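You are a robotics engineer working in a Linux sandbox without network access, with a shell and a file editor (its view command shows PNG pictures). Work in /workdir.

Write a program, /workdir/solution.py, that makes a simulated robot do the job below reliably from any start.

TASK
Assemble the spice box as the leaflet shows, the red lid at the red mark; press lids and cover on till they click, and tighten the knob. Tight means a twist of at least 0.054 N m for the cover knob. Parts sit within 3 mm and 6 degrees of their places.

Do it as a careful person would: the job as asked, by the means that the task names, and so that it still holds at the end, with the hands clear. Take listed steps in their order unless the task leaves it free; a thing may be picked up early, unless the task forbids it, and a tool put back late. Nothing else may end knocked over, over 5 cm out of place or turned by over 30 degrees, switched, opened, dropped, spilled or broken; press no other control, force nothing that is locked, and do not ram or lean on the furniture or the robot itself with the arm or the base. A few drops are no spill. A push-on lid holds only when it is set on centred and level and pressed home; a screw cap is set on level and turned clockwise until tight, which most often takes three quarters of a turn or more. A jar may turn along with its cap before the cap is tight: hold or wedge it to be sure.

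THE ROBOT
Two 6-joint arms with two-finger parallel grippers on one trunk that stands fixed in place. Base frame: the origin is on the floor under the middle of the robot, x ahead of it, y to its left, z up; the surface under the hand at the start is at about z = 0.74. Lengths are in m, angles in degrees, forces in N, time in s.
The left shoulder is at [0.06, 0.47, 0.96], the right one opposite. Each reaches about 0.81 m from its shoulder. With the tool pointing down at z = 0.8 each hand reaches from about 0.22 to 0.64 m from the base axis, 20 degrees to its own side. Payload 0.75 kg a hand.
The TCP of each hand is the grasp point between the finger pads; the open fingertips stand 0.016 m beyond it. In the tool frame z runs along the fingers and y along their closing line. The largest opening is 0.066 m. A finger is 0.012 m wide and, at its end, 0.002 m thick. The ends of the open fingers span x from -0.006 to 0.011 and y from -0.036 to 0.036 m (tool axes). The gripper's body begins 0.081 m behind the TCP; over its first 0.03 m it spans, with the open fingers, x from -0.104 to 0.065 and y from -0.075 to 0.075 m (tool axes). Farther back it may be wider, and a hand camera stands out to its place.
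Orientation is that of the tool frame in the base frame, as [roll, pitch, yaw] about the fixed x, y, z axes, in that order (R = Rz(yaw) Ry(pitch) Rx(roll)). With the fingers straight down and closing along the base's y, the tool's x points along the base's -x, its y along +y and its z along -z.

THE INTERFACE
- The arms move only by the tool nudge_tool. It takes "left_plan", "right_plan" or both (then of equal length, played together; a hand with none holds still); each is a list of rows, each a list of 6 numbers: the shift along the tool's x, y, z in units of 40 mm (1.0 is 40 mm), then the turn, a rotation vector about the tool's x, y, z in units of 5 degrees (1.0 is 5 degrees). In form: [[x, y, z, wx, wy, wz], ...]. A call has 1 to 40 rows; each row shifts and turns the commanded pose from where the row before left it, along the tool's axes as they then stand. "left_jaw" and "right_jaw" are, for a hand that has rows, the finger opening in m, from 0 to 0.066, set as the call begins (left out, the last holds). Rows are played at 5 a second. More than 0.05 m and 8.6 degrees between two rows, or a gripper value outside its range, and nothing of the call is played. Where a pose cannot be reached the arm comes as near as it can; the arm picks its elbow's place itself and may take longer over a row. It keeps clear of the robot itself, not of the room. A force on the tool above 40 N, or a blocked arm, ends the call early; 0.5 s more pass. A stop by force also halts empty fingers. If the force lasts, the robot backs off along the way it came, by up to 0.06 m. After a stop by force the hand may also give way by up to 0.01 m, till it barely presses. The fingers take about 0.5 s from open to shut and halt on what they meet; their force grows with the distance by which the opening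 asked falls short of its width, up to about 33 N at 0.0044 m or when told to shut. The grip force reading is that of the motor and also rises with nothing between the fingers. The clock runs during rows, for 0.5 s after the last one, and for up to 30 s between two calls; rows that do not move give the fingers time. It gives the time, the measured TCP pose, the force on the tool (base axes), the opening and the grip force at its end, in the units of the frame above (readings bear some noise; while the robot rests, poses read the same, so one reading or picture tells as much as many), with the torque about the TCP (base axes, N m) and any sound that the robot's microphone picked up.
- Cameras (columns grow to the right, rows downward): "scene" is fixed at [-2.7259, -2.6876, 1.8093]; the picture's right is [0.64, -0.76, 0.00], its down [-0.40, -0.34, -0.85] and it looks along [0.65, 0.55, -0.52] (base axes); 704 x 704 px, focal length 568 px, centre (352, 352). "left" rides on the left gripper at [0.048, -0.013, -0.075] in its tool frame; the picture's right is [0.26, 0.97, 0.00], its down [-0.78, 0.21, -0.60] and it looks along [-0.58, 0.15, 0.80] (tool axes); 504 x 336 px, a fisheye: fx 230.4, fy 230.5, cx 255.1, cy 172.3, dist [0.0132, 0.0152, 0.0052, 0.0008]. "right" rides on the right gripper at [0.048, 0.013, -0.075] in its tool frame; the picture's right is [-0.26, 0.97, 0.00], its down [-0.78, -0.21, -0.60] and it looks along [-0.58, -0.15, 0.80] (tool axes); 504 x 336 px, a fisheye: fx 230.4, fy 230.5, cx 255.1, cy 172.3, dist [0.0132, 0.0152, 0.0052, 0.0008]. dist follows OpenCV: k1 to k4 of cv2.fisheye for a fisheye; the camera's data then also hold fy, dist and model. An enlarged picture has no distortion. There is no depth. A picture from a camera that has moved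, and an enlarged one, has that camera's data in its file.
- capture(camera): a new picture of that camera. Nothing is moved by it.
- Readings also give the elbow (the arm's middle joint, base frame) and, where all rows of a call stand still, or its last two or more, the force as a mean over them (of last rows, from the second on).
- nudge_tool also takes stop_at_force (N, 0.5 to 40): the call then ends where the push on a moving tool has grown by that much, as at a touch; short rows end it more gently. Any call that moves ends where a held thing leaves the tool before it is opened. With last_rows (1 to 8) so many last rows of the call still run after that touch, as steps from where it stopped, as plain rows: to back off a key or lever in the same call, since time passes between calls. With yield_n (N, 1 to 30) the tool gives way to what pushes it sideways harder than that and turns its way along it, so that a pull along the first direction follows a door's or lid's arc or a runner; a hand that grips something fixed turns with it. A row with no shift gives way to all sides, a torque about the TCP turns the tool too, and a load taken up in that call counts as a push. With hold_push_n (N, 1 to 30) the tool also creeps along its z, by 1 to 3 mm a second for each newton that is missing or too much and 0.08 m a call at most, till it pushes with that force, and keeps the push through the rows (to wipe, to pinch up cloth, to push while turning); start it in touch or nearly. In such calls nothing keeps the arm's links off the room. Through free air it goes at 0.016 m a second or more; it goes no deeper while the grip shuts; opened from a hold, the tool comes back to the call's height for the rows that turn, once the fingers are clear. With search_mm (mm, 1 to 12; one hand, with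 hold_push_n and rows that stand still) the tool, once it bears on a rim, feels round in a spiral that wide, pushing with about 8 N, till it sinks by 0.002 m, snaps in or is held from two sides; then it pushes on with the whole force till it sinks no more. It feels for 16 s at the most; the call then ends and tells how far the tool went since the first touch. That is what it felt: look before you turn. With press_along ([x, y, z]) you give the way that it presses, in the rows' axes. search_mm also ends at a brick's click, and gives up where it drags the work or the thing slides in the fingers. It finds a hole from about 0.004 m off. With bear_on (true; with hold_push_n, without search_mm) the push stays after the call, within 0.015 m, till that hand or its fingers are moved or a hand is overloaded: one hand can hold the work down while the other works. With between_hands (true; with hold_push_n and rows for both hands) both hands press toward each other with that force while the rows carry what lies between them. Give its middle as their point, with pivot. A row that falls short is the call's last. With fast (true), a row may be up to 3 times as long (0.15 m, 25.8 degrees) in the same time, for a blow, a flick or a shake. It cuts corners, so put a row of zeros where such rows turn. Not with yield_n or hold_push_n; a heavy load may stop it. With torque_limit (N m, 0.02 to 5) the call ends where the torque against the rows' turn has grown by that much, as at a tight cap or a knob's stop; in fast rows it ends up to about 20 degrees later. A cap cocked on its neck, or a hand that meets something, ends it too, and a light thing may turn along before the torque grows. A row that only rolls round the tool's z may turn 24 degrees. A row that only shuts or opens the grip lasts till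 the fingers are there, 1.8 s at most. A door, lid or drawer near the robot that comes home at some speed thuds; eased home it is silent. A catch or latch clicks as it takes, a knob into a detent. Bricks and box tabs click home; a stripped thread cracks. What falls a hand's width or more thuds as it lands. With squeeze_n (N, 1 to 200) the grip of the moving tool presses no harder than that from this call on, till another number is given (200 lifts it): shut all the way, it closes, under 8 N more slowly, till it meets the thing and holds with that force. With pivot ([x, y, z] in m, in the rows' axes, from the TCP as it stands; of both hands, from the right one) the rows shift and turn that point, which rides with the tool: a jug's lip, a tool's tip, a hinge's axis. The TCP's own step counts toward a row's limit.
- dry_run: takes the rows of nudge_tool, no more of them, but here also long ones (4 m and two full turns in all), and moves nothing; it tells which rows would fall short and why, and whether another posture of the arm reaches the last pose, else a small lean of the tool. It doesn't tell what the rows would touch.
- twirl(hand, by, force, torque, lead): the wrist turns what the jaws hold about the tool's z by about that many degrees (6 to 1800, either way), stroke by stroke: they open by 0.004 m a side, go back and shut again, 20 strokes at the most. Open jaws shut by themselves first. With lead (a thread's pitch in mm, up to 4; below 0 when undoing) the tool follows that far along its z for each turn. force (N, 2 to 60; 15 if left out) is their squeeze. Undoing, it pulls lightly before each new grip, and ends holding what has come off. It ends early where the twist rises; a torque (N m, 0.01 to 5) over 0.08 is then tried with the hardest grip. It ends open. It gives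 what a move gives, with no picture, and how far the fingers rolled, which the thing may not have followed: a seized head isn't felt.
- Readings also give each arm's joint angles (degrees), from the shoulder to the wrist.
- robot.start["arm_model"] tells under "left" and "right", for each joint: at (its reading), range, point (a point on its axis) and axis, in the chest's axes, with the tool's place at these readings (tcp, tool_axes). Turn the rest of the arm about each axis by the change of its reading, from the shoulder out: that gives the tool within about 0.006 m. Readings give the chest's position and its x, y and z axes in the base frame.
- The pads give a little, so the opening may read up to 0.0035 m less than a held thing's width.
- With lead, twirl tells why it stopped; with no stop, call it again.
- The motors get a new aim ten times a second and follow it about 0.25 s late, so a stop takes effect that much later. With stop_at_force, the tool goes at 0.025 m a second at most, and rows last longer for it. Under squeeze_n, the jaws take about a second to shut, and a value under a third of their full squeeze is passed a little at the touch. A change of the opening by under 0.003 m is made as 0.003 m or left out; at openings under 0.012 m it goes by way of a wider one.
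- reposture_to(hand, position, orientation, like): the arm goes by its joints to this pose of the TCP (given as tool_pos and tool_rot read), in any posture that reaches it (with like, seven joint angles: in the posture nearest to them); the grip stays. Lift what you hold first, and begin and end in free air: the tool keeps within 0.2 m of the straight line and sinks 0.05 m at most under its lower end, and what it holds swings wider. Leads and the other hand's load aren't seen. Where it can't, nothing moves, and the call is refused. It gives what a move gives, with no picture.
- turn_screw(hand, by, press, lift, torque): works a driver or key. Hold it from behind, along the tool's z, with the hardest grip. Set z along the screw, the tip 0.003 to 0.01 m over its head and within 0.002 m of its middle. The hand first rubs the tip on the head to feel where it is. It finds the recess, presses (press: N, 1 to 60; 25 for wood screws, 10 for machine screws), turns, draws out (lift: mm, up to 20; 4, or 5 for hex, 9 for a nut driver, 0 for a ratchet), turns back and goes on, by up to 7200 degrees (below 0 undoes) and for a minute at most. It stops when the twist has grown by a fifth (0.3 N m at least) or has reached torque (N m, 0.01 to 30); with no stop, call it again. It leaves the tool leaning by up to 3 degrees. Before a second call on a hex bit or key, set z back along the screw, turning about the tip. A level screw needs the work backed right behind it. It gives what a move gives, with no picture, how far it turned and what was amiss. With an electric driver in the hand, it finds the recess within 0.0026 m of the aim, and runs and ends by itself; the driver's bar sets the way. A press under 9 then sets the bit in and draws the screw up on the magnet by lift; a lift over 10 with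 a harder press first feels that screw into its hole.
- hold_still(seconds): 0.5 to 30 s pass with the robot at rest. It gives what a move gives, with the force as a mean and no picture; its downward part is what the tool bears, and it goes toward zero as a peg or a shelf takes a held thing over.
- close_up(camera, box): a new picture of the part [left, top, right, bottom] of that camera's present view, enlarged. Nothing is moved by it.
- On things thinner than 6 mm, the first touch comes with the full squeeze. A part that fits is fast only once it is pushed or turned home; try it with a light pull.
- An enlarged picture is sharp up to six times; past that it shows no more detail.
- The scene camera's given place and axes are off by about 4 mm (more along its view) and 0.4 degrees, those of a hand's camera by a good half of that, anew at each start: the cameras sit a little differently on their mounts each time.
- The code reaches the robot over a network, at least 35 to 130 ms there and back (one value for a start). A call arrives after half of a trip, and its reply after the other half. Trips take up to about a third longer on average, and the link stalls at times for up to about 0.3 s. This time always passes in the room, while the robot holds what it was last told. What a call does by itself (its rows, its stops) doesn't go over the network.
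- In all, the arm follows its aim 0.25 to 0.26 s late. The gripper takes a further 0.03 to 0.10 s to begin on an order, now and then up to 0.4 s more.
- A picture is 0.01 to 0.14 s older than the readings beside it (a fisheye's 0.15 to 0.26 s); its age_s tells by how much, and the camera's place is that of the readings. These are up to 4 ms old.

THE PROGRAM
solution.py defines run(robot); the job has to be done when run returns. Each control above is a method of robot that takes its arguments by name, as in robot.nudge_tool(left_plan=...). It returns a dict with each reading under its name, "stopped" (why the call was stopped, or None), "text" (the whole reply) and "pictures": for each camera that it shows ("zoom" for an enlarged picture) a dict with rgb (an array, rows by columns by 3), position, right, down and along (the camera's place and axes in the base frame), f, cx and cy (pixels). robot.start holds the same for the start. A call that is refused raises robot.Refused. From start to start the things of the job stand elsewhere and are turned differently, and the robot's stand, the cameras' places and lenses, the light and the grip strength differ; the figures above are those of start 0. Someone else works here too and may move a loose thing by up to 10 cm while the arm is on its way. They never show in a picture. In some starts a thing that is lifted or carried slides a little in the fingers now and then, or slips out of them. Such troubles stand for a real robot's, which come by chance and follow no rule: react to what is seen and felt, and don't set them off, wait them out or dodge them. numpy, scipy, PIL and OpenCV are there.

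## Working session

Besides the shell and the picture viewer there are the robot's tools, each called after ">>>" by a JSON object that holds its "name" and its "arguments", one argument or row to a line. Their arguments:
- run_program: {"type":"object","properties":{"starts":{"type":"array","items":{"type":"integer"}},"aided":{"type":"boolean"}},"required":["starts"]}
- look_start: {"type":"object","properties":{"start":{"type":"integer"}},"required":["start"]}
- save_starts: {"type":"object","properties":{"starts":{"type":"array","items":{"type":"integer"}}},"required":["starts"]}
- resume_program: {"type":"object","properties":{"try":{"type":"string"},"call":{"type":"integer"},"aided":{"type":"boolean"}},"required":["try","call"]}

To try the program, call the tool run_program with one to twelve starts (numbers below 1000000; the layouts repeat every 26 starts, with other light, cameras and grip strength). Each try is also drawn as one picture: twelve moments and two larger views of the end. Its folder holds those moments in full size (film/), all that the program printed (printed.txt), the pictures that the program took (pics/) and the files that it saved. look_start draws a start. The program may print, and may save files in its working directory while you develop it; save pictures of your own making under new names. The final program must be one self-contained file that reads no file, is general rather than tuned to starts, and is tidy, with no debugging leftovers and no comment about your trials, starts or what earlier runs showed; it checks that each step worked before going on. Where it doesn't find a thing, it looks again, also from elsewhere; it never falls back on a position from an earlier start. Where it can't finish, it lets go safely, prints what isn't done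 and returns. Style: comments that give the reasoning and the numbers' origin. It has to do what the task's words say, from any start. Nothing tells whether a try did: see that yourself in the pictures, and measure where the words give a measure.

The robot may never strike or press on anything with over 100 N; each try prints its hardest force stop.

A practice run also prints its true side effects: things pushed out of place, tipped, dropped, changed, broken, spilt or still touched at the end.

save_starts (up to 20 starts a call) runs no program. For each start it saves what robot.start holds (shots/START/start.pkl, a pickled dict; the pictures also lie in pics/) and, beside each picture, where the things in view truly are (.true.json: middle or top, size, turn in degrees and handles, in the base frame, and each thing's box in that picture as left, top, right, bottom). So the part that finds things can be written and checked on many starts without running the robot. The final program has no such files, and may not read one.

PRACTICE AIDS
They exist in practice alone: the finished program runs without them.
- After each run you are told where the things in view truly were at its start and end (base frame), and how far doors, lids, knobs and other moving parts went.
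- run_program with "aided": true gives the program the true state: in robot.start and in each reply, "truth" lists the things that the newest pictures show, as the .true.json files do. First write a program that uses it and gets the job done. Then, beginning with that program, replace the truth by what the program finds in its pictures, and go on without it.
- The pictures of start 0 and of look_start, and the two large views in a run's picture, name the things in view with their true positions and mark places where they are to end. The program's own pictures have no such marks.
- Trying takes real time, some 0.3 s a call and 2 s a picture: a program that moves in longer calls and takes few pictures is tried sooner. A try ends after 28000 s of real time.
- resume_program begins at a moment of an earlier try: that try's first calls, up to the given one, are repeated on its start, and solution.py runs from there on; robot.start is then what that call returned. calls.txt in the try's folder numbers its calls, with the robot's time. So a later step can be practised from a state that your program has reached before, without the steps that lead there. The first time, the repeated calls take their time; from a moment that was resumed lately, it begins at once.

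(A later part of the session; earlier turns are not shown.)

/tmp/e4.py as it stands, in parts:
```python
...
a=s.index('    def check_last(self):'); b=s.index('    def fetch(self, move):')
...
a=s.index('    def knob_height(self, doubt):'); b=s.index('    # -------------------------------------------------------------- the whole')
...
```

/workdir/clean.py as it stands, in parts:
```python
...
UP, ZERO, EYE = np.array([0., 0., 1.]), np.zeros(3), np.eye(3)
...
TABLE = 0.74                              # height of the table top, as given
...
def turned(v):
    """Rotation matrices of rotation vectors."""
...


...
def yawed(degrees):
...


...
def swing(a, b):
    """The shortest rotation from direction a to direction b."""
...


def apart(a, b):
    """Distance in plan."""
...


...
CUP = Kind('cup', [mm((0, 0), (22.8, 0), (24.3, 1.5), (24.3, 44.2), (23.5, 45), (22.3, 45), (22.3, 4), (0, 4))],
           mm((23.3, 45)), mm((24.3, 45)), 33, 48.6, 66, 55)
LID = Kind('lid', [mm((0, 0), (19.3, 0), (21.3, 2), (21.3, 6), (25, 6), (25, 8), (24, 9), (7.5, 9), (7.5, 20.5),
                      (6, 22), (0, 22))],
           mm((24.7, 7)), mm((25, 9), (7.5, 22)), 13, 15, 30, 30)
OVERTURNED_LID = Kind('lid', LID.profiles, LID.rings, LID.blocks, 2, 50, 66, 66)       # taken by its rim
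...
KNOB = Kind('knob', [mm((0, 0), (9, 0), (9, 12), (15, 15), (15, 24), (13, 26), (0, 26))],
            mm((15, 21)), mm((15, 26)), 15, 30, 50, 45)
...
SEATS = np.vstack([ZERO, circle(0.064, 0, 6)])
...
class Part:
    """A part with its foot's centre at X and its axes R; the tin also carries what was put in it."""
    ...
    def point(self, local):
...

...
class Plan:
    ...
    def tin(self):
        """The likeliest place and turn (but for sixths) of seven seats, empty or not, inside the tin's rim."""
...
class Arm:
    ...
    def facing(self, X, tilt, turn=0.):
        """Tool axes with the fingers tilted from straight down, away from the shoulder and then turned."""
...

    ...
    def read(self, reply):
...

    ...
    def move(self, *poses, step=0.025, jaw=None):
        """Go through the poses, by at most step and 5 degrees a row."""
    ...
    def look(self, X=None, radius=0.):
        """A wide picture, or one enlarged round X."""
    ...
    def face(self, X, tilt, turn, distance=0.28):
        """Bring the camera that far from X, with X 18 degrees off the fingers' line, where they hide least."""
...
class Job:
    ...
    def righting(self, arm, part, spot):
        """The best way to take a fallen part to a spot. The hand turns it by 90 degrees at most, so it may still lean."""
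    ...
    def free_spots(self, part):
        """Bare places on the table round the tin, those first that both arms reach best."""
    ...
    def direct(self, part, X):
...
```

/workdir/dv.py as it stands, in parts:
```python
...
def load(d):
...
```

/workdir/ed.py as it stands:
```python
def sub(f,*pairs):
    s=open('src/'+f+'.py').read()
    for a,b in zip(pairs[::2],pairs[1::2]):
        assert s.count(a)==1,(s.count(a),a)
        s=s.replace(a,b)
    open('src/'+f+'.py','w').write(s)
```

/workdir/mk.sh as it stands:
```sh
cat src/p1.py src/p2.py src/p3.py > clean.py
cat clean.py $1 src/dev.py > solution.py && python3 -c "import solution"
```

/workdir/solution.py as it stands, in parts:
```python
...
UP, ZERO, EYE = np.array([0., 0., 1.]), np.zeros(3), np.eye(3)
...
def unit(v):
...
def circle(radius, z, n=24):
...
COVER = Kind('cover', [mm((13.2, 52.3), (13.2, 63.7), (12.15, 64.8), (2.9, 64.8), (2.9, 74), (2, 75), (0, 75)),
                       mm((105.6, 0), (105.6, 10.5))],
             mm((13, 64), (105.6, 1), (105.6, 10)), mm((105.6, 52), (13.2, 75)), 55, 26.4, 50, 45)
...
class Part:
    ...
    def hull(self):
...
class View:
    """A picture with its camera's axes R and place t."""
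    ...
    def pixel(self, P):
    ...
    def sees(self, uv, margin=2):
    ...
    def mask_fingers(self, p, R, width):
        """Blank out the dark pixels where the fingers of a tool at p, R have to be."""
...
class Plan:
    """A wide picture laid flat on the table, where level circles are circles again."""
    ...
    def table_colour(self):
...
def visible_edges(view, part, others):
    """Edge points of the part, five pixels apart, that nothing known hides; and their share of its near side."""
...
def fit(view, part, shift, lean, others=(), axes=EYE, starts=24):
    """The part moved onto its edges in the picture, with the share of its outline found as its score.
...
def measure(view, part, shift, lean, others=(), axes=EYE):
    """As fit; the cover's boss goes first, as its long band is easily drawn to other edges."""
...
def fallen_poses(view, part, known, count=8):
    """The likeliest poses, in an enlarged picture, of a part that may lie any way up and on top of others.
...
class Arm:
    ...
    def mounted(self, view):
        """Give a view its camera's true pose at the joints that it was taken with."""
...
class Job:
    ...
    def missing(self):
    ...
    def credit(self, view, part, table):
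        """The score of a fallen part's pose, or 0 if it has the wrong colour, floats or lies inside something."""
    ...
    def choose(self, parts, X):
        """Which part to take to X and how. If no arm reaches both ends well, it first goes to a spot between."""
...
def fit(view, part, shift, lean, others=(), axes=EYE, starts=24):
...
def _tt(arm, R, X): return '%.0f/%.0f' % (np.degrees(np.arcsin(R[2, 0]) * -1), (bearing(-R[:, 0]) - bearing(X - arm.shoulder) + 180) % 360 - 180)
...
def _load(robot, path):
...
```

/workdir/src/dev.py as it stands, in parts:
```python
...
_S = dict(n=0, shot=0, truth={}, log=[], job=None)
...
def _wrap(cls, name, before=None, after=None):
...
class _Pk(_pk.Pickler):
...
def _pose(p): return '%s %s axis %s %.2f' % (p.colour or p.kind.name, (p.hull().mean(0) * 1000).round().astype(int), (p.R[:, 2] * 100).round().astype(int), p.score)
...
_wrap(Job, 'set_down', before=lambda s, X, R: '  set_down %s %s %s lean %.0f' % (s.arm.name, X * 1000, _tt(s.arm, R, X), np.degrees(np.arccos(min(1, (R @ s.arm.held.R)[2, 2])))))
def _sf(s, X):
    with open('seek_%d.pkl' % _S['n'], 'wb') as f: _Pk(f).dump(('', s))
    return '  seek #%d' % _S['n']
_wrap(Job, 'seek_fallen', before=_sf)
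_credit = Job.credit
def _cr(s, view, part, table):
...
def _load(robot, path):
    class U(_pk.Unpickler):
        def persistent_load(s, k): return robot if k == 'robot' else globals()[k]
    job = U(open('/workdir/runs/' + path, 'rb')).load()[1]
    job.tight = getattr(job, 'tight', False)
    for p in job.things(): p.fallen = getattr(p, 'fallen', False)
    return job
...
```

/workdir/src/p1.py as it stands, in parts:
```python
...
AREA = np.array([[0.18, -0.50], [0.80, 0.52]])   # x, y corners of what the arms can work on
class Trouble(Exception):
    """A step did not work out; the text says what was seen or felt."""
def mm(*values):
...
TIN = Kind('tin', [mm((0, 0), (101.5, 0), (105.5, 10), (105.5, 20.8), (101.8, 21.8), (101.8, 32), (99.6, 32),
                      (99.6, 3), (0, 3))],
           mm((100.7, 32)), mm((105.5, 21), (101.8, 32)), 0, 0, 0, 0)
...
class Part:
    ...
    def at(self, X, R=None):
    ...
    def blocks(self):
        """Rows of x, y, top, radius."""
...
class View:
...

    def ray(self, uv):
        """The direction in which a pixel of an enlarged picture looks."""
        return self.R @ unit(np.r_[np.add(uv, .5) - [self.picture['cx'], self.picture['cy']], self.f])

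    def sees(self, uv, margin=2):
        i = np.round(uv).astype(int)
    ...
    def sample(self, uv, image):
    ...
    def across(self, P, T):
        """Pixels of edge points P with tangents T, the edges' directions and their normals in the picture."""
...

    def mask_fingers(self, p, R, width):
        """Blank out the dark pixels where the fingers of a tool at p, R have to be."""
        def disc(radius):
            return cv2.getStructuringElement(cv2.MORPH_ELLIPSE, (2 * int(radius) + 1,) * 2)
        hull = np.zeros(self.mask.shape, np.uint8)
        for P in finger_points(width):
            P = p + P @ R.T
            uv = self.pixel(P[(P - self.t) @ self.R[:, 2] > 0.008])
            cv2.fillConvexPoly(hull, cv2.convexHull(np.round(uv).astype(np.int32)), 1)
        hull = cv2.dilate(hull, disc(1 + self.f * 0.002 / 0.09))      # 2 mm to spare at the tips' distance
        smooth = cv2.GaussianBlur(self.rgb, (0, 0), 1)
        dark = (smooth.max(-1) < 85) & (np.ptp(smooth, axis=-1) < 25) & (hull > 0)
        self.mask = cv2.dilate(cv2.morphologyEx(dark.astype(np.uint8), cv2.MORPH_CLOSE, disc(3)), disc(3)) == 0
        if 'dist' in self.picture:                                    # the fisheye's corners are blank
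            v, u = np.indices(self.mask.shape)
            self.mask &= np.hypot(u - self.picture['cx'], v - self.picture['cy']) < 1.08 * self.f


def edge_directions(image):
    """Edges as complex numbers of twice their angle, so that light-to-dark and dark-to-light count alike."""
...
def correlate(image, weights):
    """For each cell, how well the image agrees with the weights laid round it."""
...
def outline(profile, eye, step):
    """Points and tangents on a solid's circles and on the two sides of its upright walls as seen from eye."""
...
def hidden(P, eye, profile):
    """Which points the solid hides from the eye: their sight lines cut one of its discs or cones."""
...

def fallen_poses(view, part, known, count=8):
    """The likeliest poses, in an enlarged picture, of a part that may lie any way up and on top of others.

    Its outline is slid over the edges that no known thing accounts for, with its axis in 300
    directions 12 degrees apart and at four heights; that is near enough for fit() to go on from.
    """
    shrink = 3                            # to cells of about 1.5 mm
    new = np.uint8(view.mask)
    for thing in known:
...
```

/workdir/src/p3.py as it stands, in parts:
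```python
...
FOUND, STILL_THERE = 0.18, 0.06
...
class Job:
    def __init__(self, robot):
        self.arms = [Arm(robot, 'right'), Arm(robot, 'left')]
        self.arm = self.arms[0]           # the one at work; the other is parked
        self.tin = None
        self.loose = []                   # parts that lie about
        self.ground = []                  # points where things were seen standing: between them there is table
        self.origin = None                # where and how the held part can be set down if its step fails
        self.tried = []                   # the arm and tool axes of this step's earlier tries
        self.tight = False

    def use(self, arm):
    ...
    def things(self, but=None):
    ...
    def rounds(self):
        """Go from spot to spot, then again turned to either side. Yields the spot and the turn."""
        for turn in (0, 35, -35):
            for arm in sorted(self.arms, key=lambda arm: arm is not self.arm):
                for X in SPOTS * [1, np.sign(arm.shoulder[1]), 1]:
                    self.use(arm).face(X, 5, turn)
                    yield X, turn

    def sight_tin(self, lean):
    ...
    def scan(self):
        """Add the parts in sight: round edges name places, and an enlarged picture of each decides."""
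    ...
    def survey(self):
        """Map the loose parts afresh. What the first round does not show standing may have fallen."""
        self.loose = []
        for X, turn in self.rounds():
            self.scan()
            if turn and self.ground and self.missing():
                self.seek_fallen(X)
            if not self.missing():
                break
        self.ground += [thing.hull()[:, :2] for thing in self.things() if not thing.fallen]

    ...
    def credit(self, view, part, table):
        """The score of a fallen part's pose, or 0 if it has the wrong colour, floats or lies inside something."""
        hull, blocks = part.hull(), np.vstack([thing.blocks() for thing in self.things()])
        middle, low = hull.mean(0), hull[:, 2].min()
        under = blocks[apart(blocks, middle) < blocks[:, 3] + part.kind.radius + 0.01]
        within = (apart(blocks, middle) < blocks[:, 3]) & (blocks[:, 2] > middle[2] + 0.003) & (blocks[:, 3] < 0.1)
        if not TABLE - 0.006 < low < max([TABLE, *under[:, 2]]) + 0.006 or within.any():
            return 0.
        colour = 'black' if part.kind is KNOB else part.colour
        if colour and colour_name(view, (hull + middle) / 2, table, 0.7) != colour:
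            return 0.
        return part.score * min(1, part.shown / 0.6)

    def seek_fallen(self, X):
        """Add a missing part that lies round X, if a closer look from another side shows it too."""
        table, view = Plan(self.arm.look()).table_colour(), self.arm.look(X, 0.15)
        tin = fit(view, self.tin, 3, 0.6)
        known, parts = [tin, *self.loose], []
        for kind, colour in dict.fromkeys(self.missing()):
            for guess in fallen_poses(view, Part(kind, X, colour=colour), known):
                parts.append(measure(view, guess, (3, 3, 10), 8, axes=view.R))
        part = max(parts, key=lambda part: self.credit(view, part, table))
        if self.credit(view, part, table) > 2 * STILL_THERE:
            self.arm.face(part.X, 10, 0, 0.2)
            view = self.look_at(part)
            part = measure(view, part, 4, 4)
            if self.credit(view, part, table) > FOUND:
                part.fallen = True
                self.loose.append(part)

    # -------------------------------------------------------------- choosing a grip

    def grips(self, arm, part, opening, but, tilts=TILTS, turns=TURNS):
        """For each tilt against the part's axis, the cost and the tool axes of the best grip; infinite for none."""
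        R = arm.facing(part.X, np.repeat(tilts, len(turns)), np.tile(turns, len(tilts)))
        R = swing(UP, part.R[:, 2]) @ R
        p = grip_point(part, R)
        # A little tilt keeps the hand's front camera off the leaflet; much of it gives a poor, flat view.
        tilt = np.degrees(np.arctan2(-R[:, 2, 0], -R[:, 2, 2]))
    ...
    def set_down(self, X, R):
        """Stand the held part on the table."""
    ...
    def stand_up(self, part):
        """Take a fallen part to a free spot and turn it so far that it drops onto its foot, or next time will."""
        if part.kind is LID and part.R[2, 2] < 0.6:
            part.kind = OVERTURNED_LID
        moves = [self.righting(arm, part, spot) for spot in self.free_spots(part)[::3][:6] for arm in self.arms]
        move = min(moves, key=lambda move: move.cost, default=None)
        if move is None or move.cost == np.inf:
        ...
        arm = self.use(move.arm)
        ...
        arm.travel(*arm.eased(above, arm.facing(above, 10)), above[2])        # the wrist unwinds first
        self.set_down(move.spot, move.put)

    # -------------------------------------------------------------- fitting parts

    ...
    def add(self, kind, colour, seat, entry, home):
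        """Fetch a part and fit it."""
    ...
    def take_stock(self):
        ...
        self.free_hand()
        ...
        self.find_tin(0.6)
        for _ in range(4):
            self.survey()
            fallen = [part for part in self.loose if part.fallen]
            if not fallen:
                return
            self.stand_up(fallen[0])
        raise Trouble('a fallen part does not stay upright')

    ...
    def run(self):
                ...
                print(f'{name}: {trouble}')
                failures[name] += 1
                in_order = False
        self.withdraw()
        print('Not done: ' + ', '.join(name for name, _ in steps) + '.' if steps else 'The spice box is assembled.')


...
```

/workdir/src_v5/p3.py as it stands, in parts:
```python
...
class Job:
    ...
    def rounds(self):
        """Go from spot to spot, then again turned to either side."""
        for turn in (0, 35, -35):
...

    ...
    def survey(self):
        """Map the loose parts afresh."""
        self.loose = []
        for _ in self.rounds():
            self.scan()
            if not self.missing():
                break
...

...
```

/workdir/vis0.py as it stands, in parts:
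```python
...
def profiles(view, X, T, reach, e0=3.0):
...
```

```bash
cd /workdir && PYTHONPATH=. python3 - <<'EOF'
from ed import sub
sub('p3',"apart(block, X) < block[3] + 0.2","apart(block, part.X) < block[3] + 0.2")
EOF
sh mk.sh e.py; python3 -m pyflakes clean.py 2>&1 | head; cat > t39.py <<'EOF'
import solution as S, time
from solution import *
job=S._load(None,'035_start26/state_162.pkl')
for p in job.loose:
    t=time.time(); m=job.direct(p,job.tin.point(SEATS[1]+.004*UP if p.kind is CUP else .06*UP)); print(p.colour or p.kind.name,m.arm.name,'%.1f'%m.cost,S._tt(m.arm,m.take,p.X),'%.1fs'%(time.time()-t),end='; ')
print()
for kind,lean,z in ((CUP,90,.0243),(KNOB,90,.015),(KNOB,180,.013),(LID,20,.06),(OVERTURNED_LID,144,.014)):
  for az in (0,90,180,270):
    R=yawed(az)@turned([np.radians(lean),0,0]); c=np.array([.44,.17,TABLE+z])
    p=Part(kind,c-R@(kind.height/2*UP),R); p.fallen=True
    t=time.time()
    ms=[job.righting(a,p,s) for s in job.free_spots(p)[::3][:6] for a in job.arms]; m=min(ms,key=lambda m:m.cost)
    print(kind.name,lean,az,m.arm.name,'c%.1f'%m.cost,S._tt(m.arm,m.take,p.X),S._tt(m.arm,m.put,m.spot),m.spot[:2]*1000,'left %.0f'%np.degrees(np.arccos(min(1,(m.put@m.take.T@R)[2,2]))),'%.1fs'%(time.time()-t))
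EOF
python3 t39.py
```

```text
python3.13: No module named pyflakes
white left 0.0 10/10 0.4s; yellow left 0.1 5/0 0.4s; black right 1.0 30/0 0.4s; blue left 0.4 25/-10 0.4s; cup left 0.7 5/0 0.4s; cup left 1.3 -0/40 0.4s; cup left 1.1 -0/30 0.4s; cup left 0.9 -0/0 0.4s; orange right 0.0 15/0 0.4s; cover right 0.1 15/0 0.4s; knob right 0.1 15/-10 0.4s; red right 0.4 25/0 0.4s; green right 0.0 15/0 0.4s; 
cup 90 0 left c7.4 -20/-52 60/-70 [377.4 165.3] left 10 2.3s
cup 90 90 left c6.1 -30/40 60/-70 [377.4 165.3] left 0 2.2s
cup 90 180 left c8.8 -40/130 50/-50 [258.8 -40.1] left 0 2.2s
cup 90 270 left c10.4 -30/-141 60/-70 [377.4 165.3] left 0 2.2s
knob 90 0 left c8.6 -20/-52 60/-90 [354.5 149.6] left 10 2.3s
knob 90 90 left c6.5 -30/40 60/-90 [354.5 149.6] left 0 2.2s
knob 90 180 left c9.2 -40/130 50/-60 [354.5 149.6] left 0 2.2s
knob 90 270 left c11.6 -30/-141 60/-90 [354.5 149.6] left 0 2.2s
knob 180 0 left c0.6 10/-20 10/0 [278.3  85.6] left 180 3.3s
knob 180 90 left c0.6 10/-20 10/0 [278.3  85.6] left 180 3.6s
knob 180 180 left c0.6 10/-20 10/0 [278.3  85.6] left 180 3.6s
knob 180 270 left c0.6 10/-20 10/0 [278.3  85.6] left 180 3.7s
lid 20 0 left c0.5 1/-31 20/-10 [258.2 -40.3] left 0 2.8s
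lid 20 90 left c0.3 1/21 20/-10 [258.2 -40.3] left 0 2.5s
lid 20 180 left c0.4 19/-29 -0/0 [258.2 -40.3] left 0 2.5s
lid 20 270 left c0.4 20/29 -0/0 [258.2 -40.3] left 0 2.4s
lid 144 0 left c21.0 -24/-48 60/-70 [404.3 168.4] left 60 2.3s
lid 144 90 left c18.9 -34/38 60/-70 [404.3 168.4] left 50 2.3s
lid 144 180 left c21.1 -44/129 60/-70 [404.3 168.4] left 40 2.4s
lid 144 270 left c24.0 -34/-143 60/-70 [404.3 168.4] left 50 2.2s
```

```bash
cd /workdir && PYTHONPATH=. python3 - <<'EOF'
from ed import sub
sub('p3',"""        R = arm.facing(part.X, np.repeat(tilts, len(turns)), np.tile(turns, len(tilts)))
        R = swing(UP, part.R[:, 2]) @ R
""","""        R = part.R @ arm.facing(part.X, np.repeat(tilts, len(turns)), np.tile(turns, len(tilts)))
""")
EOF
sh mk.sh e.py; python3 t39.py | grep "knob 180"
```

```text
knob 180 0 left c27.7 -40/57 60/-90 [354.5 149.6] left 80 2.9s
knob 180 90 left c27.7 -40/57 60/-90 [354.5 149.6] left 80 2.9s
knob 180 180 left c27.7 -40/57 60/-90 [354.5 149.6] left 80 3.0s
knob 180 270 left c27.7 -40/57 60/-90 [354.5 149.6] left 80 3.0s
```

>>> {"name": "resume_program", "arguments": {
  "try": "035_start26",
  "call": 162,
  "aided": true
}}

```text
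start 26: the program ran to its end; ended at 217 s after 0 calls; force stops 0; side effects: none; picture: runs/037_start26/film.png
truly, at the start (base frame, m): spice tin middle [0.406, 0.015, 0.756], turned -91.0 degrees; spice cup middle [0.331, 0.172, 0.762], turned 104.0 degrees; spice cup middle [0.476, 0.222, 0.762], turned 6.0 degrees; spice cup middle [0.561, 0.364, 0.762], turned -8.0 degrees; spice cup middle [0.244, 0.273, 0.762], turned -89.0 degrees; spice cup middle [0.244, 0.171, 0.762], turned 20.0 degrees; spice cup middle [0.326, 0.284, 0.762], turned 157.0 degrees; spice cup middle [0.454, 0.296, 0.762], turned 158.0 degrees; red cup lid middle [0.594, -0.09, 0.751], turned -41.0 degrees; yellow cup lid middle [0.558, 0.164, 0.751], turned -93.0 degrees; green cup lid middle [0.624, -0.288, 0.751], turned -92.0 degrees; black cup lid middle [0.557, -0.007, 0.751], turned -91.0 degrees; white cup lid middle [0.575, 0.283, 0.751], turned -89.0 degrees; blue cup lid middle [0.596, 0.088, 0.751], turned -79.0 degrees; orange cup lid middle [0.575, -0.182, 0.751], turned -147.0 degrees; clear cover middle [0.386, -0.227, 0.777], turned -86.0 degrees
truly, at the end (base frame, m): spice tin middle [0.406, 0.015, 0.756], turned -91.0 degrees; spice cup middle [0.406, 0.014, 0.766], turned 98.0 degrees; spice cup middle [0.438, -0.042, 0.766], turned -17.0 degrees; spice cup middle [0.561, 0.364, 0.762], turned -8.0 degrees; spice cup middle [0.244, 0.273, 0.762], turned -89.0 degrees; spice cup middle [0.244, 0.171, 0.762], turned 20.0 degrees; spice cup middle [0.326, 0.284, 0.762], turned 157.0 degrees; spice cup middle [0.471, 0.013, 0.766], turned 144.0 degrees; red cup lid middle [0.594, -0.09, 0.751], turned -41.0 degrees; yellow cup lid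 middle [0.558, 0.164, 0.751], turned -93.0 degrees; black cup lid middle [0.557, -0.007, 0.751], turned -91.0 degrees; white cup lid middle [0.575, 0.283, 0.751], turned -89.0 degrees; blue cup lid middle [0.596, 0.088, 0.751], turned -79.0 degrees; orange cup lid middle [0.575, -0.182, 0.751], turned -147.0 degrees; clear cover middle [0.386, -0.227, 0.777], turned -86.0 degrees; cover knob middle [0.544, -0.269, 0.753], turned 24.0 degrees
Traceback (most recent call last):
calls 162 cpu 6
```

```bash
cd /workdir && python3 o.py 037 | cut -c1-600; grep credit runs/037*/out.txt | sort | uniq | sort -k3 -r | head
```

```text
Traceback (most recent call last):;File "solution.py", line 1589, in run;try: _run(L);~~~~^^^;File "solution.py", line 1474, in run;move = job.choose([p for p in job.loose if p.kind is CUP], job.tin.X);File "solution.py", line 1099, in choose;raise Trouble(f'there is no way to take the {move.part.kind.name} to its place')
<run_path>.Trouble: there is no way to take the cup to its place
calls 162 cpu 6
```

```bash
cd /workdir && sed -i 's/if p.kind is CUP\], job.tin.X)/if p.kind is CUP], job.tin.point(SEATS[1] + .004 * UP))/' e.py && sh mk.sh e.py && python3 - <<'EOF'
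import solution as S
from solution import *
job=S._load(None,'035_start26/state_162.pkl')
print(job.choose([p for p in job.loose if p.kind is CUP], job.tin.point(SEATS[1] + .004 * UP)).cost)
EOF
```

```text
0.8522930838886306
```

>>> {"name": "resume_program", "arguments": {
  "try": "035_start26",
  "call": 162,
  "aided": true
}}

```text
start 26: the program ran to its end; ended at 283 s after 69 calls; force stops 0; side effects: none; picture: runs/038_start26/film.png
truly, at the start (base frame, m): spice tin middle [0.406, 0.015, 0.756], turned -91.0 degrees; spice cup middle [0.331, 0.172, 0.762], turned 104.0 degrees; spice cup middle [0.476, 0.222, 0.762], turned 6.0 degrees; spice cup middle [0.561, 0.364, 0.762], turned -8.0 degrees; spice cup middle [0.244, 0.273, 0.762], turned -89.0 degrees; spice cup middle [0.244, 0.171, 0.762], turned 20.0 degrees; spice cup middle [0.326, 0.284, 0.762], turned 157.0 degrees; spice cup middle [0.454, 0.296, 0.762], turned 158.0 degrees; red cup lid middle [0.594, -0.09, 0.751], turned -41.0 degrees; yellow cup lid middle [0.558, 0.164, 0.751], turned -93.0 degrees; green cup lid middle [0.624, -0.288, 0.751], turned -92.0 degrees; black cup lid middle [0.557, -0.007, 0.751], turned -91.0 degrees; white cup lid middle [0.575, 0.283, 0.751], turned -89.0 degrees; blue cup lid middle [0.596, 0.088, 0.751], turned -79.0 degrees; orange cup lid middle [0.575, -0.182, 0.751], turned -147.0 degrees; clear cover middle [0.386, -0.227, 0.777], turned -86.0 degrees
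truly, at the end (base frame, m): spice tin middle [0.406, 0.015, 0.756], turned -91.0 degrees; spice cup middle [0.406, 0.014, 0.766], turned 98.0 degrees; spice cup middle [0.438, -0.042, 0.766], turned -17.0 degrees; spice cup middle [0.561, 0.364, 0.762], turned -8.0 degrees; spice cup middle [0.244, 0.273, 0.762], turned -89.0 degrees; spice cup middle [0.244, 0.171, 0.762], turned 20.0 degrees; spice cup middle [0.374, 0.144, 0.77], turned 161.0 degrees; spice cup middle [0.471, 0.013, 0.766], turned 144.0 degrees; red cup lid middle [0.594, -0.09, 0.751], turned -41.0 degrees; yellow cup lid middle [0.558, 0.164, 0.751], turned -93.0 degrees; green cup lid middle [0.624, -0.288, 0.751], turned -92.0 degrees; black cup lid middle [0.557, -0.007, 0.751], turned -91.0 degrees; white cup lid middle [0.575, 0.283, 0.751], turned -89.0 degrees; blue cup lid middle [0.596, 0.088, 0.751], turned -79.0 degrees; orange cup lid middle [0.575, -0.182, 0.751], turned -147.0 degrees; clear cover middle [0.386, -0.227, 0.777], turned -86.0 degrees
Traceback (most recent call last):
calls 231 cpu 11
```

```bash
cd /workdir && python3 o.py 038 | cut -c1-600; grep credit runs/038*/out.txt | sort | uniq | sort -k3 -r | head
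```

```text
PLAN #162 cup [327 284] left c0.9 -0/0;s0[0.8 -1.2 0.1]F1.0;w46.4 held [4.1 0.4 49.1]
DROP #174 spice cup at r112 -> [374 144 770] tilt 28 z [0.734, 0.807]
SURVEY #179;seek #229
Traceback (most recent call last):;File "solution.py", line 1589, in run;try: _run(L);~~~~^^^;File "solution.py", line 1477, in run;job.take_stock();~~~~~~~~~~~~~~^^;File "solution.py", line 1395, in take_stock;self.survey();~~~~~~~~~~~^^;File "solution.py", line 1523, in g;r = f(self, *a, **k);File "solution.py", line 993, in survey;self.seek_fallen(X);~~~~~~~~~~~~~~~~^^^;File "solution.py", line 1523, in g;r = f(self, *a, **k);File "solution.py", line 1020, in seek_fallen;for guess in fallen_poses(view, Part(kind, X, colour=colour), known):;~~~~~~~~~~~~^^^^^^^^^^^^^^^^^^^^^^^^^^^^^^^^^^^^^^^
IndexError: index 541 is out of bounds for axis 0 with size 504
calls 231 cpu 11
```

```bash
cd /workdir && PYTHONPATH=. python3 - <<'EOF'
from ed import sub
sub('p1',"elif thing.kind is not COVER and view.sees(view.pixel(thing.X), -60):","elif thing.kind is not COVER and unit(thing.X - view.t) @ view.R[:, 2] > 0.5:")
EOF
sh mk.sh e.py; cat > t40.py <<'EOF'
# replay seek_fallen offline: t40.py RUN:n ... ; draws the best candidates
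import sys, glob, io, contextlib, time
import solution as S
from solution import *
from dv import load
def views(run,n,L):
    job=S._load(None,'%s/seek_%d.pkl'%(run,n)); a=job.arm; out=[]
    for k in (1,2):
        v=View(list(L[n+k][2]['pictures'].values())[0]); v.q=a.q; a.mounted(v).mask_fingers(a.p,a.R,a.width); out.append(v)
    return job,out[0],out[1],L[n+2][2]['truth']
def truth_of(job,kind,colour,T):
    T=[o for o in T if o['name'].endswith(kind.name) and (not colour or o['name'].startswith(colour))]
    known=[p.X for p in job.loose if p.kind is kind]+[job.tin.point(pl) for k,pl in job.tin.contents if k is kind]
    if kind is CUP: T=[o for o in T if o['tilt']>2 or o['foot_top_z'][0]>.746 or all(apart(np.array(o['centre']),X)>.012 for X in known)]
    return T[0] if T else None
if __name__=='__main__':
  ims=[];Ls={}
  for arg in sys.argv[1:]:
    r,n=arg.split(':'); run=glob.glob('runs/'+r+'*')[0][5:]; L=Ls.get(run) or Ls.setdefault(run,load('runs/'+run))
    job,wide,view,T=views(run,int(n),L); t0=time.time(); res=[]
    with contextlib.redirect_stdout(io.StringIO()):
        table=Plan(wide).table_colour(); tin=fit(view,job.tin,3,.6)
        for kind,colour in dict.fromkeys(job.missing()):
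            o=truth_of(job,kind,colour,T)
            for g in fallen_poses(view,Part(kind,ZERO,colour=colour),[tin,*job.loose]):
                p=measure(view,g,(3,3,10),8,axes=view.R); res.append((job.credit(view,p,table),p,o))
    print(arg,o and (o['name'],o['tilt']),'%.0fs'%(time.time()-t0),'; '.join('%.2f/%.2f d%s t%.0f'%(c,p.score,o and int(norm((p.hull().max(0)+p.hull().min(0))/2-o['centre'])*1000),np.degrees(np.arccos(p.R[2,2]))) for c,p,o in res))
    im=np.ascontiguousarray(view.rgb[:,:,::-1])
    for (c,p,o),col in zip(sorted(res,key=lambda r:-r[0]),[(0,255,0),(0,0,255)]):
        if c>0:
            for uv in view.pixel(visible_edges(view,p,())[0]): cv2.circle(im,np.round(uv).astype(int),1,col,-1)
    ims.append(im)
  while len(ims)%3 and len(ims)>3: ims.append(ims[0]*0)
  cv2.imwrite('v/a.jpg',np.vstack([np.hstack(ims[i:i+3]) for i in range(0,len(ims),3)]))
EOF
python3 t40.py 038:229
```

```text
Traceback (most recent call last):
  File "/workdir/t40.py", line 25, in <module>
    for g in fallen_poses(view,Part(kind,ZERO,colour=colour),[tin,*job.loose]):
             ~~~~~~~~~~~~^^^^^^^^^^^^^^^^^^^^^^^^^^^^^^^^^^^^^^^^^^^^^^^^^^^^^
  File "/workdir/solution.py", line 509, in fallen_poses
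    template[v, u] = (normal @ [1j, 1]) ** 2
    ~~~~~~~~^^^^^^
IndexError: index 45 is out of bounds for axis 0 with size 45
```

View /workdir/v/a.jpg

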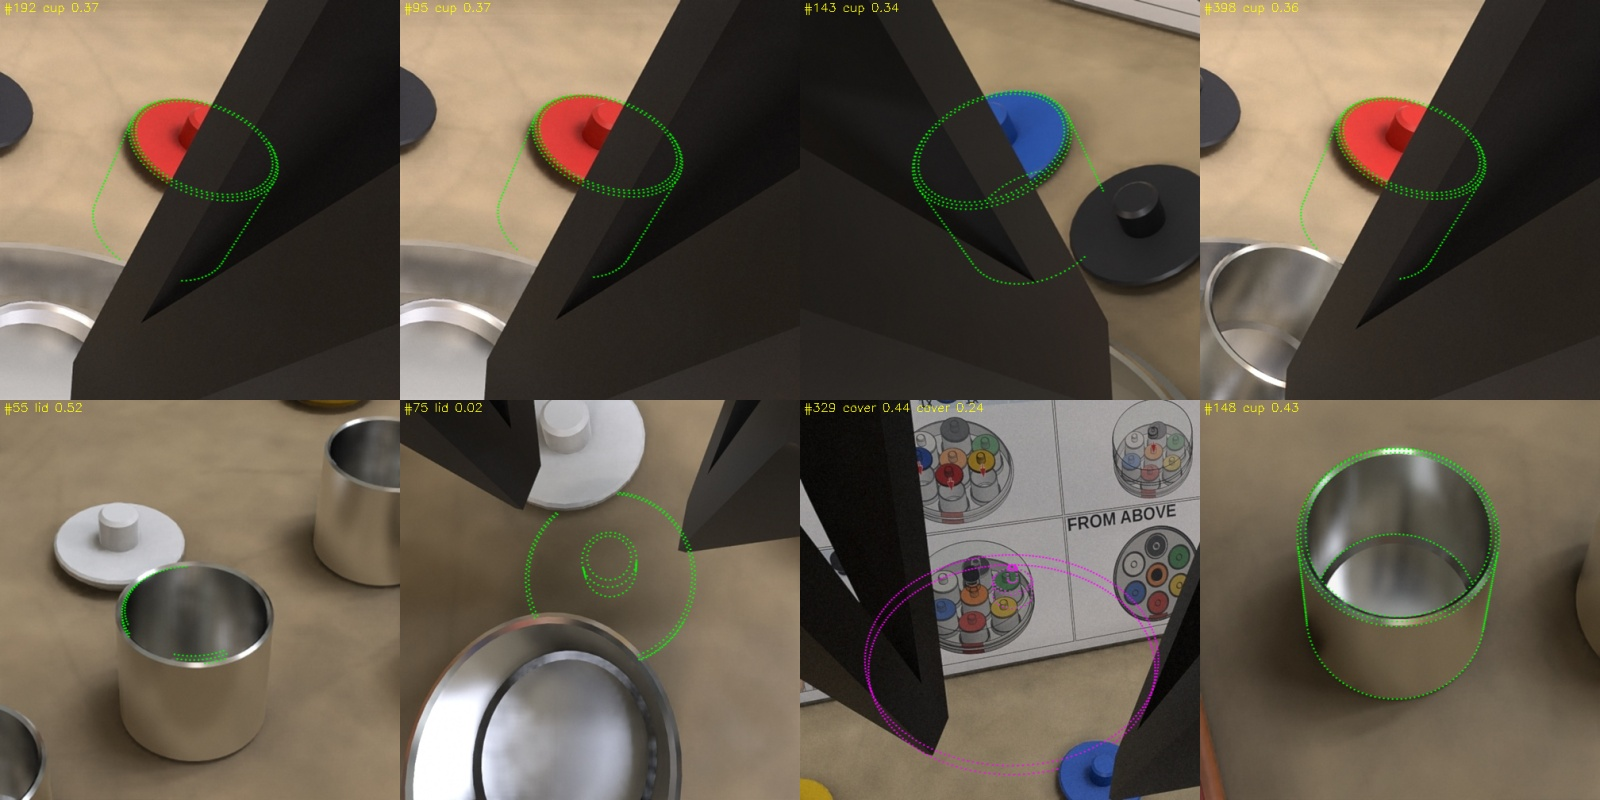

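```bash
cd /workdir && python3 - <<'EOF'
from dv import *
L=load('runs/038_start26')
p=list(L[231][2]['pictures'].values())[0]; print({k:v for k,v in p.items() if k not in('rgb','png')},L[231][1])
EOF
PYTHONPATH=. python3 - <<'EOF'
from ed import sub
sub('p1',"""        half = int(0.036 * view.f / norm(X - view.t) / shrink)
""","",
"""            u, v = np.round((uv - middle) / shrink).astype(int).T + half
            template = np.zeros((2 * half + 1,) * 2, complex)
            template[v, u] = (normal @ [1j, 1]) ** 2
""","""            cells = np.round((uv - middle) / shrink).astype(int)
            half = abs(cells).max()
            template = np.zeros((2 * half + 1,) * 2, complex)
            template[cells[:, 1] + half, cells[:, 0] + half] = (normal @ [1j, 1]) ** 2
""")
EOF
sh mk.sh e.py; python3 t40.py 038:229
```

```text
{'position': array([ 0.4023, -0.1662,  0.9915]), 'right': array([-0.9151,  0.4028,  0.0203]), 'down': array([0.3206, 0.6958, 0.6428]), 'along': array([ 0.2447,  0.5947, -0.7658]), 'f': 373.5, 'cx': 215.2, 'cy': 391.4, 'age_s': 0.178} {'camera': 'right', 'box': [154, 0, 384, 230]}
038:229 ('spice cup', 28) 5s 0.15/0.15 d338 t77; 0.00/0.20 d317 t18; 0.00/0.18 d318 t37; 0.17/0.21 d319 t18; 0.00/0.14 d310 t25; 0.09/0.12 d319 t23; 0.00/0.06 d286 t73; 0.07/0.09 d337 t73
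```

View /workdir/v/a.jpg

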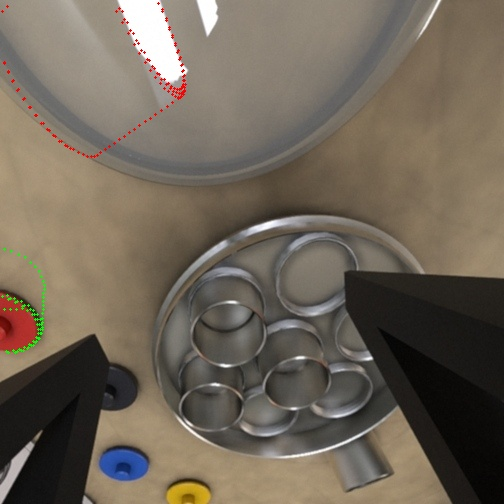

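```bash
cd /workdir && cat > /tmp/e5.py <<'EOF'
from ed import sub
sub('p1','''    def ray(self, uv):
        """The direction in which a pixel of an enlarged picture looks."""
        return self.R @ unit(np.r_[np.add(uv, .5) - [self.picture['cx'], self.picture['cy']], self.f])

''','',
'''    def mask_fingers(self, p, R, width):
''','''    def aimed(self, X, radius, size):
        """The picture as if taken straight toward X, so that things near X keep their shape. Also its pixels' rays."""
        R, f = swing(self.R[:, 2], unit(X - self.t)) @ self.R, size / 2 * norm(X - self.t) / radius
        v, u = np.indices((size, size)) - (size - 1) / 2
        rays = unit(np.dstack([u, v, np.full_like(u, f)])) @ R.T
        uv = self.pixel(self.t + rays)
        view = View(dict(zip(('right', 'down', 'along'), R.T), rgb=self.sample(uv, self.rgb), position=self.t,
                         f=f, cx=size / 2, cy=size / 2))
        view.mask = self.sees(uv)
        return view, rays

    def mask_fingers(self, p, R, width):
''')
s=open('src/p1.py').read()
s=s[:s.index('def fallen_poses')]+'''def fallen_poses(view, part, known, count=6):
    """The likeliest poses of a part that lies within 70 mm of where it is given, any way up and maybe on others.

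    Its outline is slid over the edges that no known thing accounts for, with its axis in 300
    directions 12 degrees apart and at three distances; that is near enough for fit() to go on from.
    """
    size, shrink = 400, 3                 # pixels of 0.5 mm, cells of 1.5 mm
    view, rays = view.aimed(part.X, 0.1, size)
    new = np.uint8(view.mask)
    for thing in known:
        if thing.kind is TIN or thing.kind is COVER:
            for uv in view.pixel(visible_edges(view, thing, ())[0]):
                cv2.circle(new, np.round(uv).astype(int), 3, 0, -1)
        elif unit(thing.X - view.t) @ view.R[:, 2] > 0.7:
            cv2.fillConvexPoly(new, cv2.convexHull(np.int32(view.pixel(thing.hull()))), 0)
    edges = edge_directions(view.even)
    edges = edges / (abs(edges) + 2 ** 2) * new                       # steel before wood shows by only 2 levels
    edges = cv2.GaussianBlur(np.dstack([edges.real, edges.imag]), (0, 0), shrink)[::shrink, ::shrink] @ [1, 1j]

    profile, ahead = part.kind.profiles[0], view.R[:, 2]
    centre = (profile[:, 1].min() + profile[:, 1].max()) / 2 * UP
    k = np.arange(300)                    # the golden angle spreads the axes evenly
    axes = yawed(137.5 * k) @ turned(np.outer(np.arccos(1 - (k + .5) / 150), [1, 0, 0]))
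    best, which, poses = np.zeros(edges.shape), np.zeros(edges.shape, int), []
    for distance in norm(part.X - view.t) + mm(-27, 0, 27):
        for R in axes:
            eye = centre - distance * ahead @ R
            P, T = outline(profile, eye, 0.0015)
            shown = ~hidden(P, eye, profile)
            uv, _, normal = view.across(view.t + (P[shown] - eye) @ R.T, T[shown] @ R.T)
            cells = np.round((uv - size / 2) / shrink).astype(int)
            half = abs(cells).max()
            template = np.zeros((2 * half + 1,) * 2, complex)
            template[cells[:, 1] + half, cells[:, 0] + half] = (normal @ [1j, 1]) ** 2
            score = correlate(edges, template / np.sqrt(np.count_nonzero(template)))
            which[score > best], best = len(poses), np.maximum(best, score)
            poses.append((distance, R))
    rays = rays[::shrink, ::shrink]
    peaks = (best == maximum_filter(best, 7)) & (norm(rays - ahead, axis=-1) * norm(part.X - view.t) < 0.08)
    for cell in sorted(zip(*np.nonzero(peaks)), key=lambda cell: -best[cell])[:count]:
        distance, R = poses[which[cell]]
        R = swing(ahead, rays[cell]) @ R
        yield part.at(view.t + distance * rays[cell] - R @ centre, R)
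'''
open('src/p1.py','w').write(s)

sub('p3',
'''        """Go from spot to spot, then again turned to either side. Yields the spot and the turn."""''','''        """Go from spot to spot, then again turned to either side."""''',
"                    yield X, turn\n","                    yield\n",
'''        """Map the loose parts afresh. What the first round does not show standing may have fallen."""
        self.loose = []
        for X, turn in self.rounds():
            self.scan()
            if turn and self.ground and self.missing():
                self.seek_fallen(X)
''','''        """Map the loose parts afresh."""
        self.loose = []
        for _ in self.rounds():
            self.scan()
''',
"for thing in self.things() if not thing.fallen]","for thing in self.things()]",
'''        for _ in range(4):
            self.survey()
            fallen = [part for part in self.loose if part.fallen]
            if not fallen:
                return
            self.stand_up(fallen[0])
''','''        for _ in range(4):
            self.survey()
            if not self.missing():
                return
            self.stand_up(self.find_fallen())
''',
"""        self.tight = False
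""","""        self.lost = None                  # where the hand was when a step failed
        self.tight = False
""",
"""                failures[name] += 1
                in_order = False
""","""                failures[name] += 1
                if in_order:
                    in_order, self.lost = False, self.arm.p
""",
"""        self.set_down(move.spot, move.put)

    # ---""","""        self.lost = move.spot
        self.set_down(move.spot, move.put)

    # ---""")
s=open('src/p3.py').read()
a=s.index('    def seek_fallen(self, X):'); b=s.index('    # -------------------------------------------------------------- choosing a grip')
s=s[:a]+'''    def search(self, X, turn):
        """The likeliest missing part round X on the table or on the tin, and its credit."""
        arm = self.use(min(self.arms, key=lambda arm: apart(X, arm.shoulder) - 0.1 * (arm is self.arm)))
        X = np.r_[X[:2], TABLE + 0.04]
        if apart(X, self.tin.X) < TIN.radius:
            X[2] = max(X[2], self.tin.blocks()[:, 2].max() - 0.01)
        arm.face(X, 5, turn, 0.24)
        table, view = Plan(arm.look()).table_colour(), arm.look(X, 0.1)
        known = [fit(view, self.tin, 3, 0.6), *self.loose]
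        parts = [measure(view, guess, (3, 3, 10), 8, axes=swing(UP, unit(view.t - guess.X)))
                 for kind, colour in dict.fromkeys(self.missing())
                 for guess in fallen_poses(view, Part(kind, X, colour=colour), known)]
        return max(((part, self.credit(view, part, table)) for part in parts), key=lambda pair: pair[1], default=(None, 0))

    def find_fallen(self):
        """Search patch by patch, outward from where the part was lost. It has to show alike from two sides."""
        steps = np.arange(-4, 5) * 0.11
        patches = [X for X in self.lost + np.stack(np.meshgrid(steps, steps, 0), -1).reshape(-1, 3)
                   if ((X[:2] > AREA[0]) & (X[:2] < AREA[1])).all()]
        for X in sorted(patches, key=lambda X: apart(X, self.lost)):
            first, credit = self.search(X, 0)
            if credit > 2 * STILL_THERE:
                part, credit = self.search(first.X, 40)
                if credit > FOUND and norm(part.hull().mean(0) - first.hull().mean(0)) < 0.015:
                    part.fallen = True
                    self.loose.append(part)
                    return part
        raise Trouble(f'the {self.missing()[0][0].name} was not found')

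'''+s[b:]
open('src/p3.py','w').write(s)
sub('dev',"""def _sf(s, X):
    with open('seek_%d.pkl' % _S['n'], 'wb') as f: _Pk(f).dump(('', s))
    return '  seek #%d' % _S['n']
_wrap(Job, 'seek_fallen', before=_sf)
""","""def _sf(s, r, X, turn):
    with open('seek_%d.pkl' % (_S['n'] - 2), 'wb') as f: _Pk(f).dump((X, s))
    return '  seek #%d %s/%d: %.2f %s' % (_S['n'] - 2, (X[:2] * 1000).round().astype(int), turn, r[1], _pose(r[0]) if r[1] > .1 else '')
_wrap(Job, 'search', after=_sf)
def _ff(s):
    with open('state_%d.pkl' % _S['n'], 'wb') as f: _Pk(f).dump(('', s))
    return 'FINDFALLEN #%d' % _S['n']
_wrap(Job, 'find_fallen', before=_ff)
""","""    job = U(open('/workdir/runs/' + path, 'rb')).load()[1]
""","""    X, job = U(open('/workdir/runs/' + path, 'rb')).load()
    job._X = X
""")
EOF
PYTHONPATH=. python3 /tmp/e5.py; cat > e.py <<'EOF'
def run(robot):
    job = _load(robot, '038_start26/seek_229.pkl'); _S['n'] = 231; _S['log'] += [_S['log'][0]] * 231
    job.lost = np.array([.385, .125, .85])
    job.stand_up(job.find_fallen())
    job.arm.face(job.lost, 5, 0); job.scan(); print('missing', job.missing())
EOF
sh mk.sh e.py
```

```text
(no output)
```

>>> {"name": "resume_program", "arguments": {
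  "try": "038_start26",
  "call": 231,
  "aided": true
}}

```text
start 26: the program ran to its end; ended at 321 s after 18 calls; force stops 0; side effects: none; picture: runs/039_start26/film.png
truly, at the start (base frame, m): spice tin middle [0.406, 0.015, 0.756], turned -91.0 degrees; spice cup middle [0.331, 0.172, 0.762], turned 104.0 degrees; spice cup middle [0.476, 0.222, 0.762], turned 6.0 degrees; spice cup middle [0.561, 0.364, 0.762], turned -8.0 degrees; spice cup middle [0.244, 0.273, 0.762], turned -89.0 degrees; spice cup middle [0.244, 0.171, 0.762], turned 20.0 degrees; spice cup middle [0.326, 0.284, 0.762], turned 157.0 degrees; spice cup middle [0.454, 0.296, 0.762], turned 158.0 degrees; red cup lid middle [0.594, -0.09, 0.751], turned -41.0 degrees; yellow cup lid middle [0.558, 0.164, 0.751], turned -93.0 degrees; green cup lid middle [0.624, -0.288, 0.751], turned -92.0 degrees; black cup lid middle [0.557, -0.007, 0.751], turned -91.0 degrees; white cup lid middle [0.575, 0.283, 0.751], turned -89.0 degrees; blue cup lid middle [0.596, 0.088, 0.751], turned -79.0 degrees; orange cup lid middle [0.575, -0.182, 0.751], turned -147.0 degrees; clear cover middle [0.386, -0.227, 0.777], turned -86.0 degrees
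truly, at the end (base frame, m): spice tin middle [0.406, 0.015, 0.756], turned -91.0 degrees; spice cup middle [0.406, 0.014, 0.766], turned 98.0 degrees; spice cup middle [0.438, -0.042, 0.766], turned -17.0 degrees; spice cup middle [0.561, 0.364, 0.762], turned -8.0 degrees; spice cup middle [0.244, 0.273, 0.762], turned -89.0 degrees; spice cup middle [0.244, 0.171, 0.762], turned 20.0 degrees; spice cup middle [0.351, 0.223, 0.765], turned -157.0 degrees; spice cup middle [0.471, 0.013, 0.766], turned 144.0 degrees; red cup lid middle [0.594, -0.09, 0.751], turned -41.0 degrees; yellow cup lid middle [0.558, 0.164, 0.751], turned -93.0 degrees; green cup lid middle [0.624, -0.288, 0.751], turned -92.0 degrees; black cup lid middle [0.557, -0.007, 0.751], turned -91.0 degrees; white cup lid middle [0.575, 0.283, 0.751], turned -89.0 degrees; blue cup lid middle [0.596, 0.088, 0.751], turned -79.0 degrees; orange cup lid middle [0.575, -0.182, 0.751], turned -147.0 degrees; clear cover middle [0.386, -0.227, 0.777], turned -86.0 degrees
Traceback (most recent call last):
calls 249 cpu 9
```

```bash
cd /workdir && python3 o.py 039 | cut -c1-1500
```

```text
FINDFALLEN #231;seek #233 [385 125]/0: 0.41 cup [374 142 768] axis [-12 46 88] 0.41;seek #236 [377 134]/40: 0.41 cup [373 141 768] axis [-12 46 88] 0.41
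STANDUP #238 cup [373 141 768] axis [-12 46 88] 0.41;s0[0.7 -0.9 0.2]F1.6;w47.5 held [3.7 0.0 49.3];#249 stopped in row 6 (left hand): the held thing left the tool
Traceback (most recent call last):;File "solution.py", line 1595, in run;try: _run(L);~~~~^^^;File "solution.py", line 1477, in run;job.stand_up(job.find_fallen());~~~~~~~~~~~~^^^^^^^^^^^^^^^^^^^;File "solution.py", line 1524, in g;r = f(self, *a, **k);File "solution.py", line 1219, in stand_up;arm.travel(*arm.eased(above, arm.facing(above, 10)), above[2]) # the wrist unwinds first;~~~~~~~~~~^^^^^^^^^^^^^^^^^^^^^^^^^^^^^^^^^^^^^^^^^^^^^^^^^^^^;File "solution.py", line 732, in travel;self.move(self.eased(self.p + max(0, height - self.p[2]) * UP, self.R),;~~~~~~~~~^^^^^^^^^^^^^^^^^^^^^^^^^^^^^^^^^^^^^^^^^^^^^^^^^^^^^^^^^^^^^^;self.eased(p + max(0, height - p[2]) * UP, R), (p, R), jaw=jaw);^^^^^^^^^^^^^^^^^^^^^^^^^^^^^^^^^^^^^^^^^^^^^^^^^^^^^^^^^^^^^^^;File "solution.py", line 728, in move;self.follow(path[i:i + 38], jaw);~~~~~~~~~~~^^^^^^^^^^^^^^^^^^^^^;File "solution.py", line 704, in follow;self.send(aims + aims[-1:] * 2, jaw) # at rest by the time that a picture shows;~~~~~~~~~^^^^^^^^^^^^^^^^^^^^^^^^^^^;File "solution.py", line 690, in send;raise Trouble(f'the {name} left the fingers')
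<run_path>.Trouble: the cup left the fingers
calls 249 cpu 9
```

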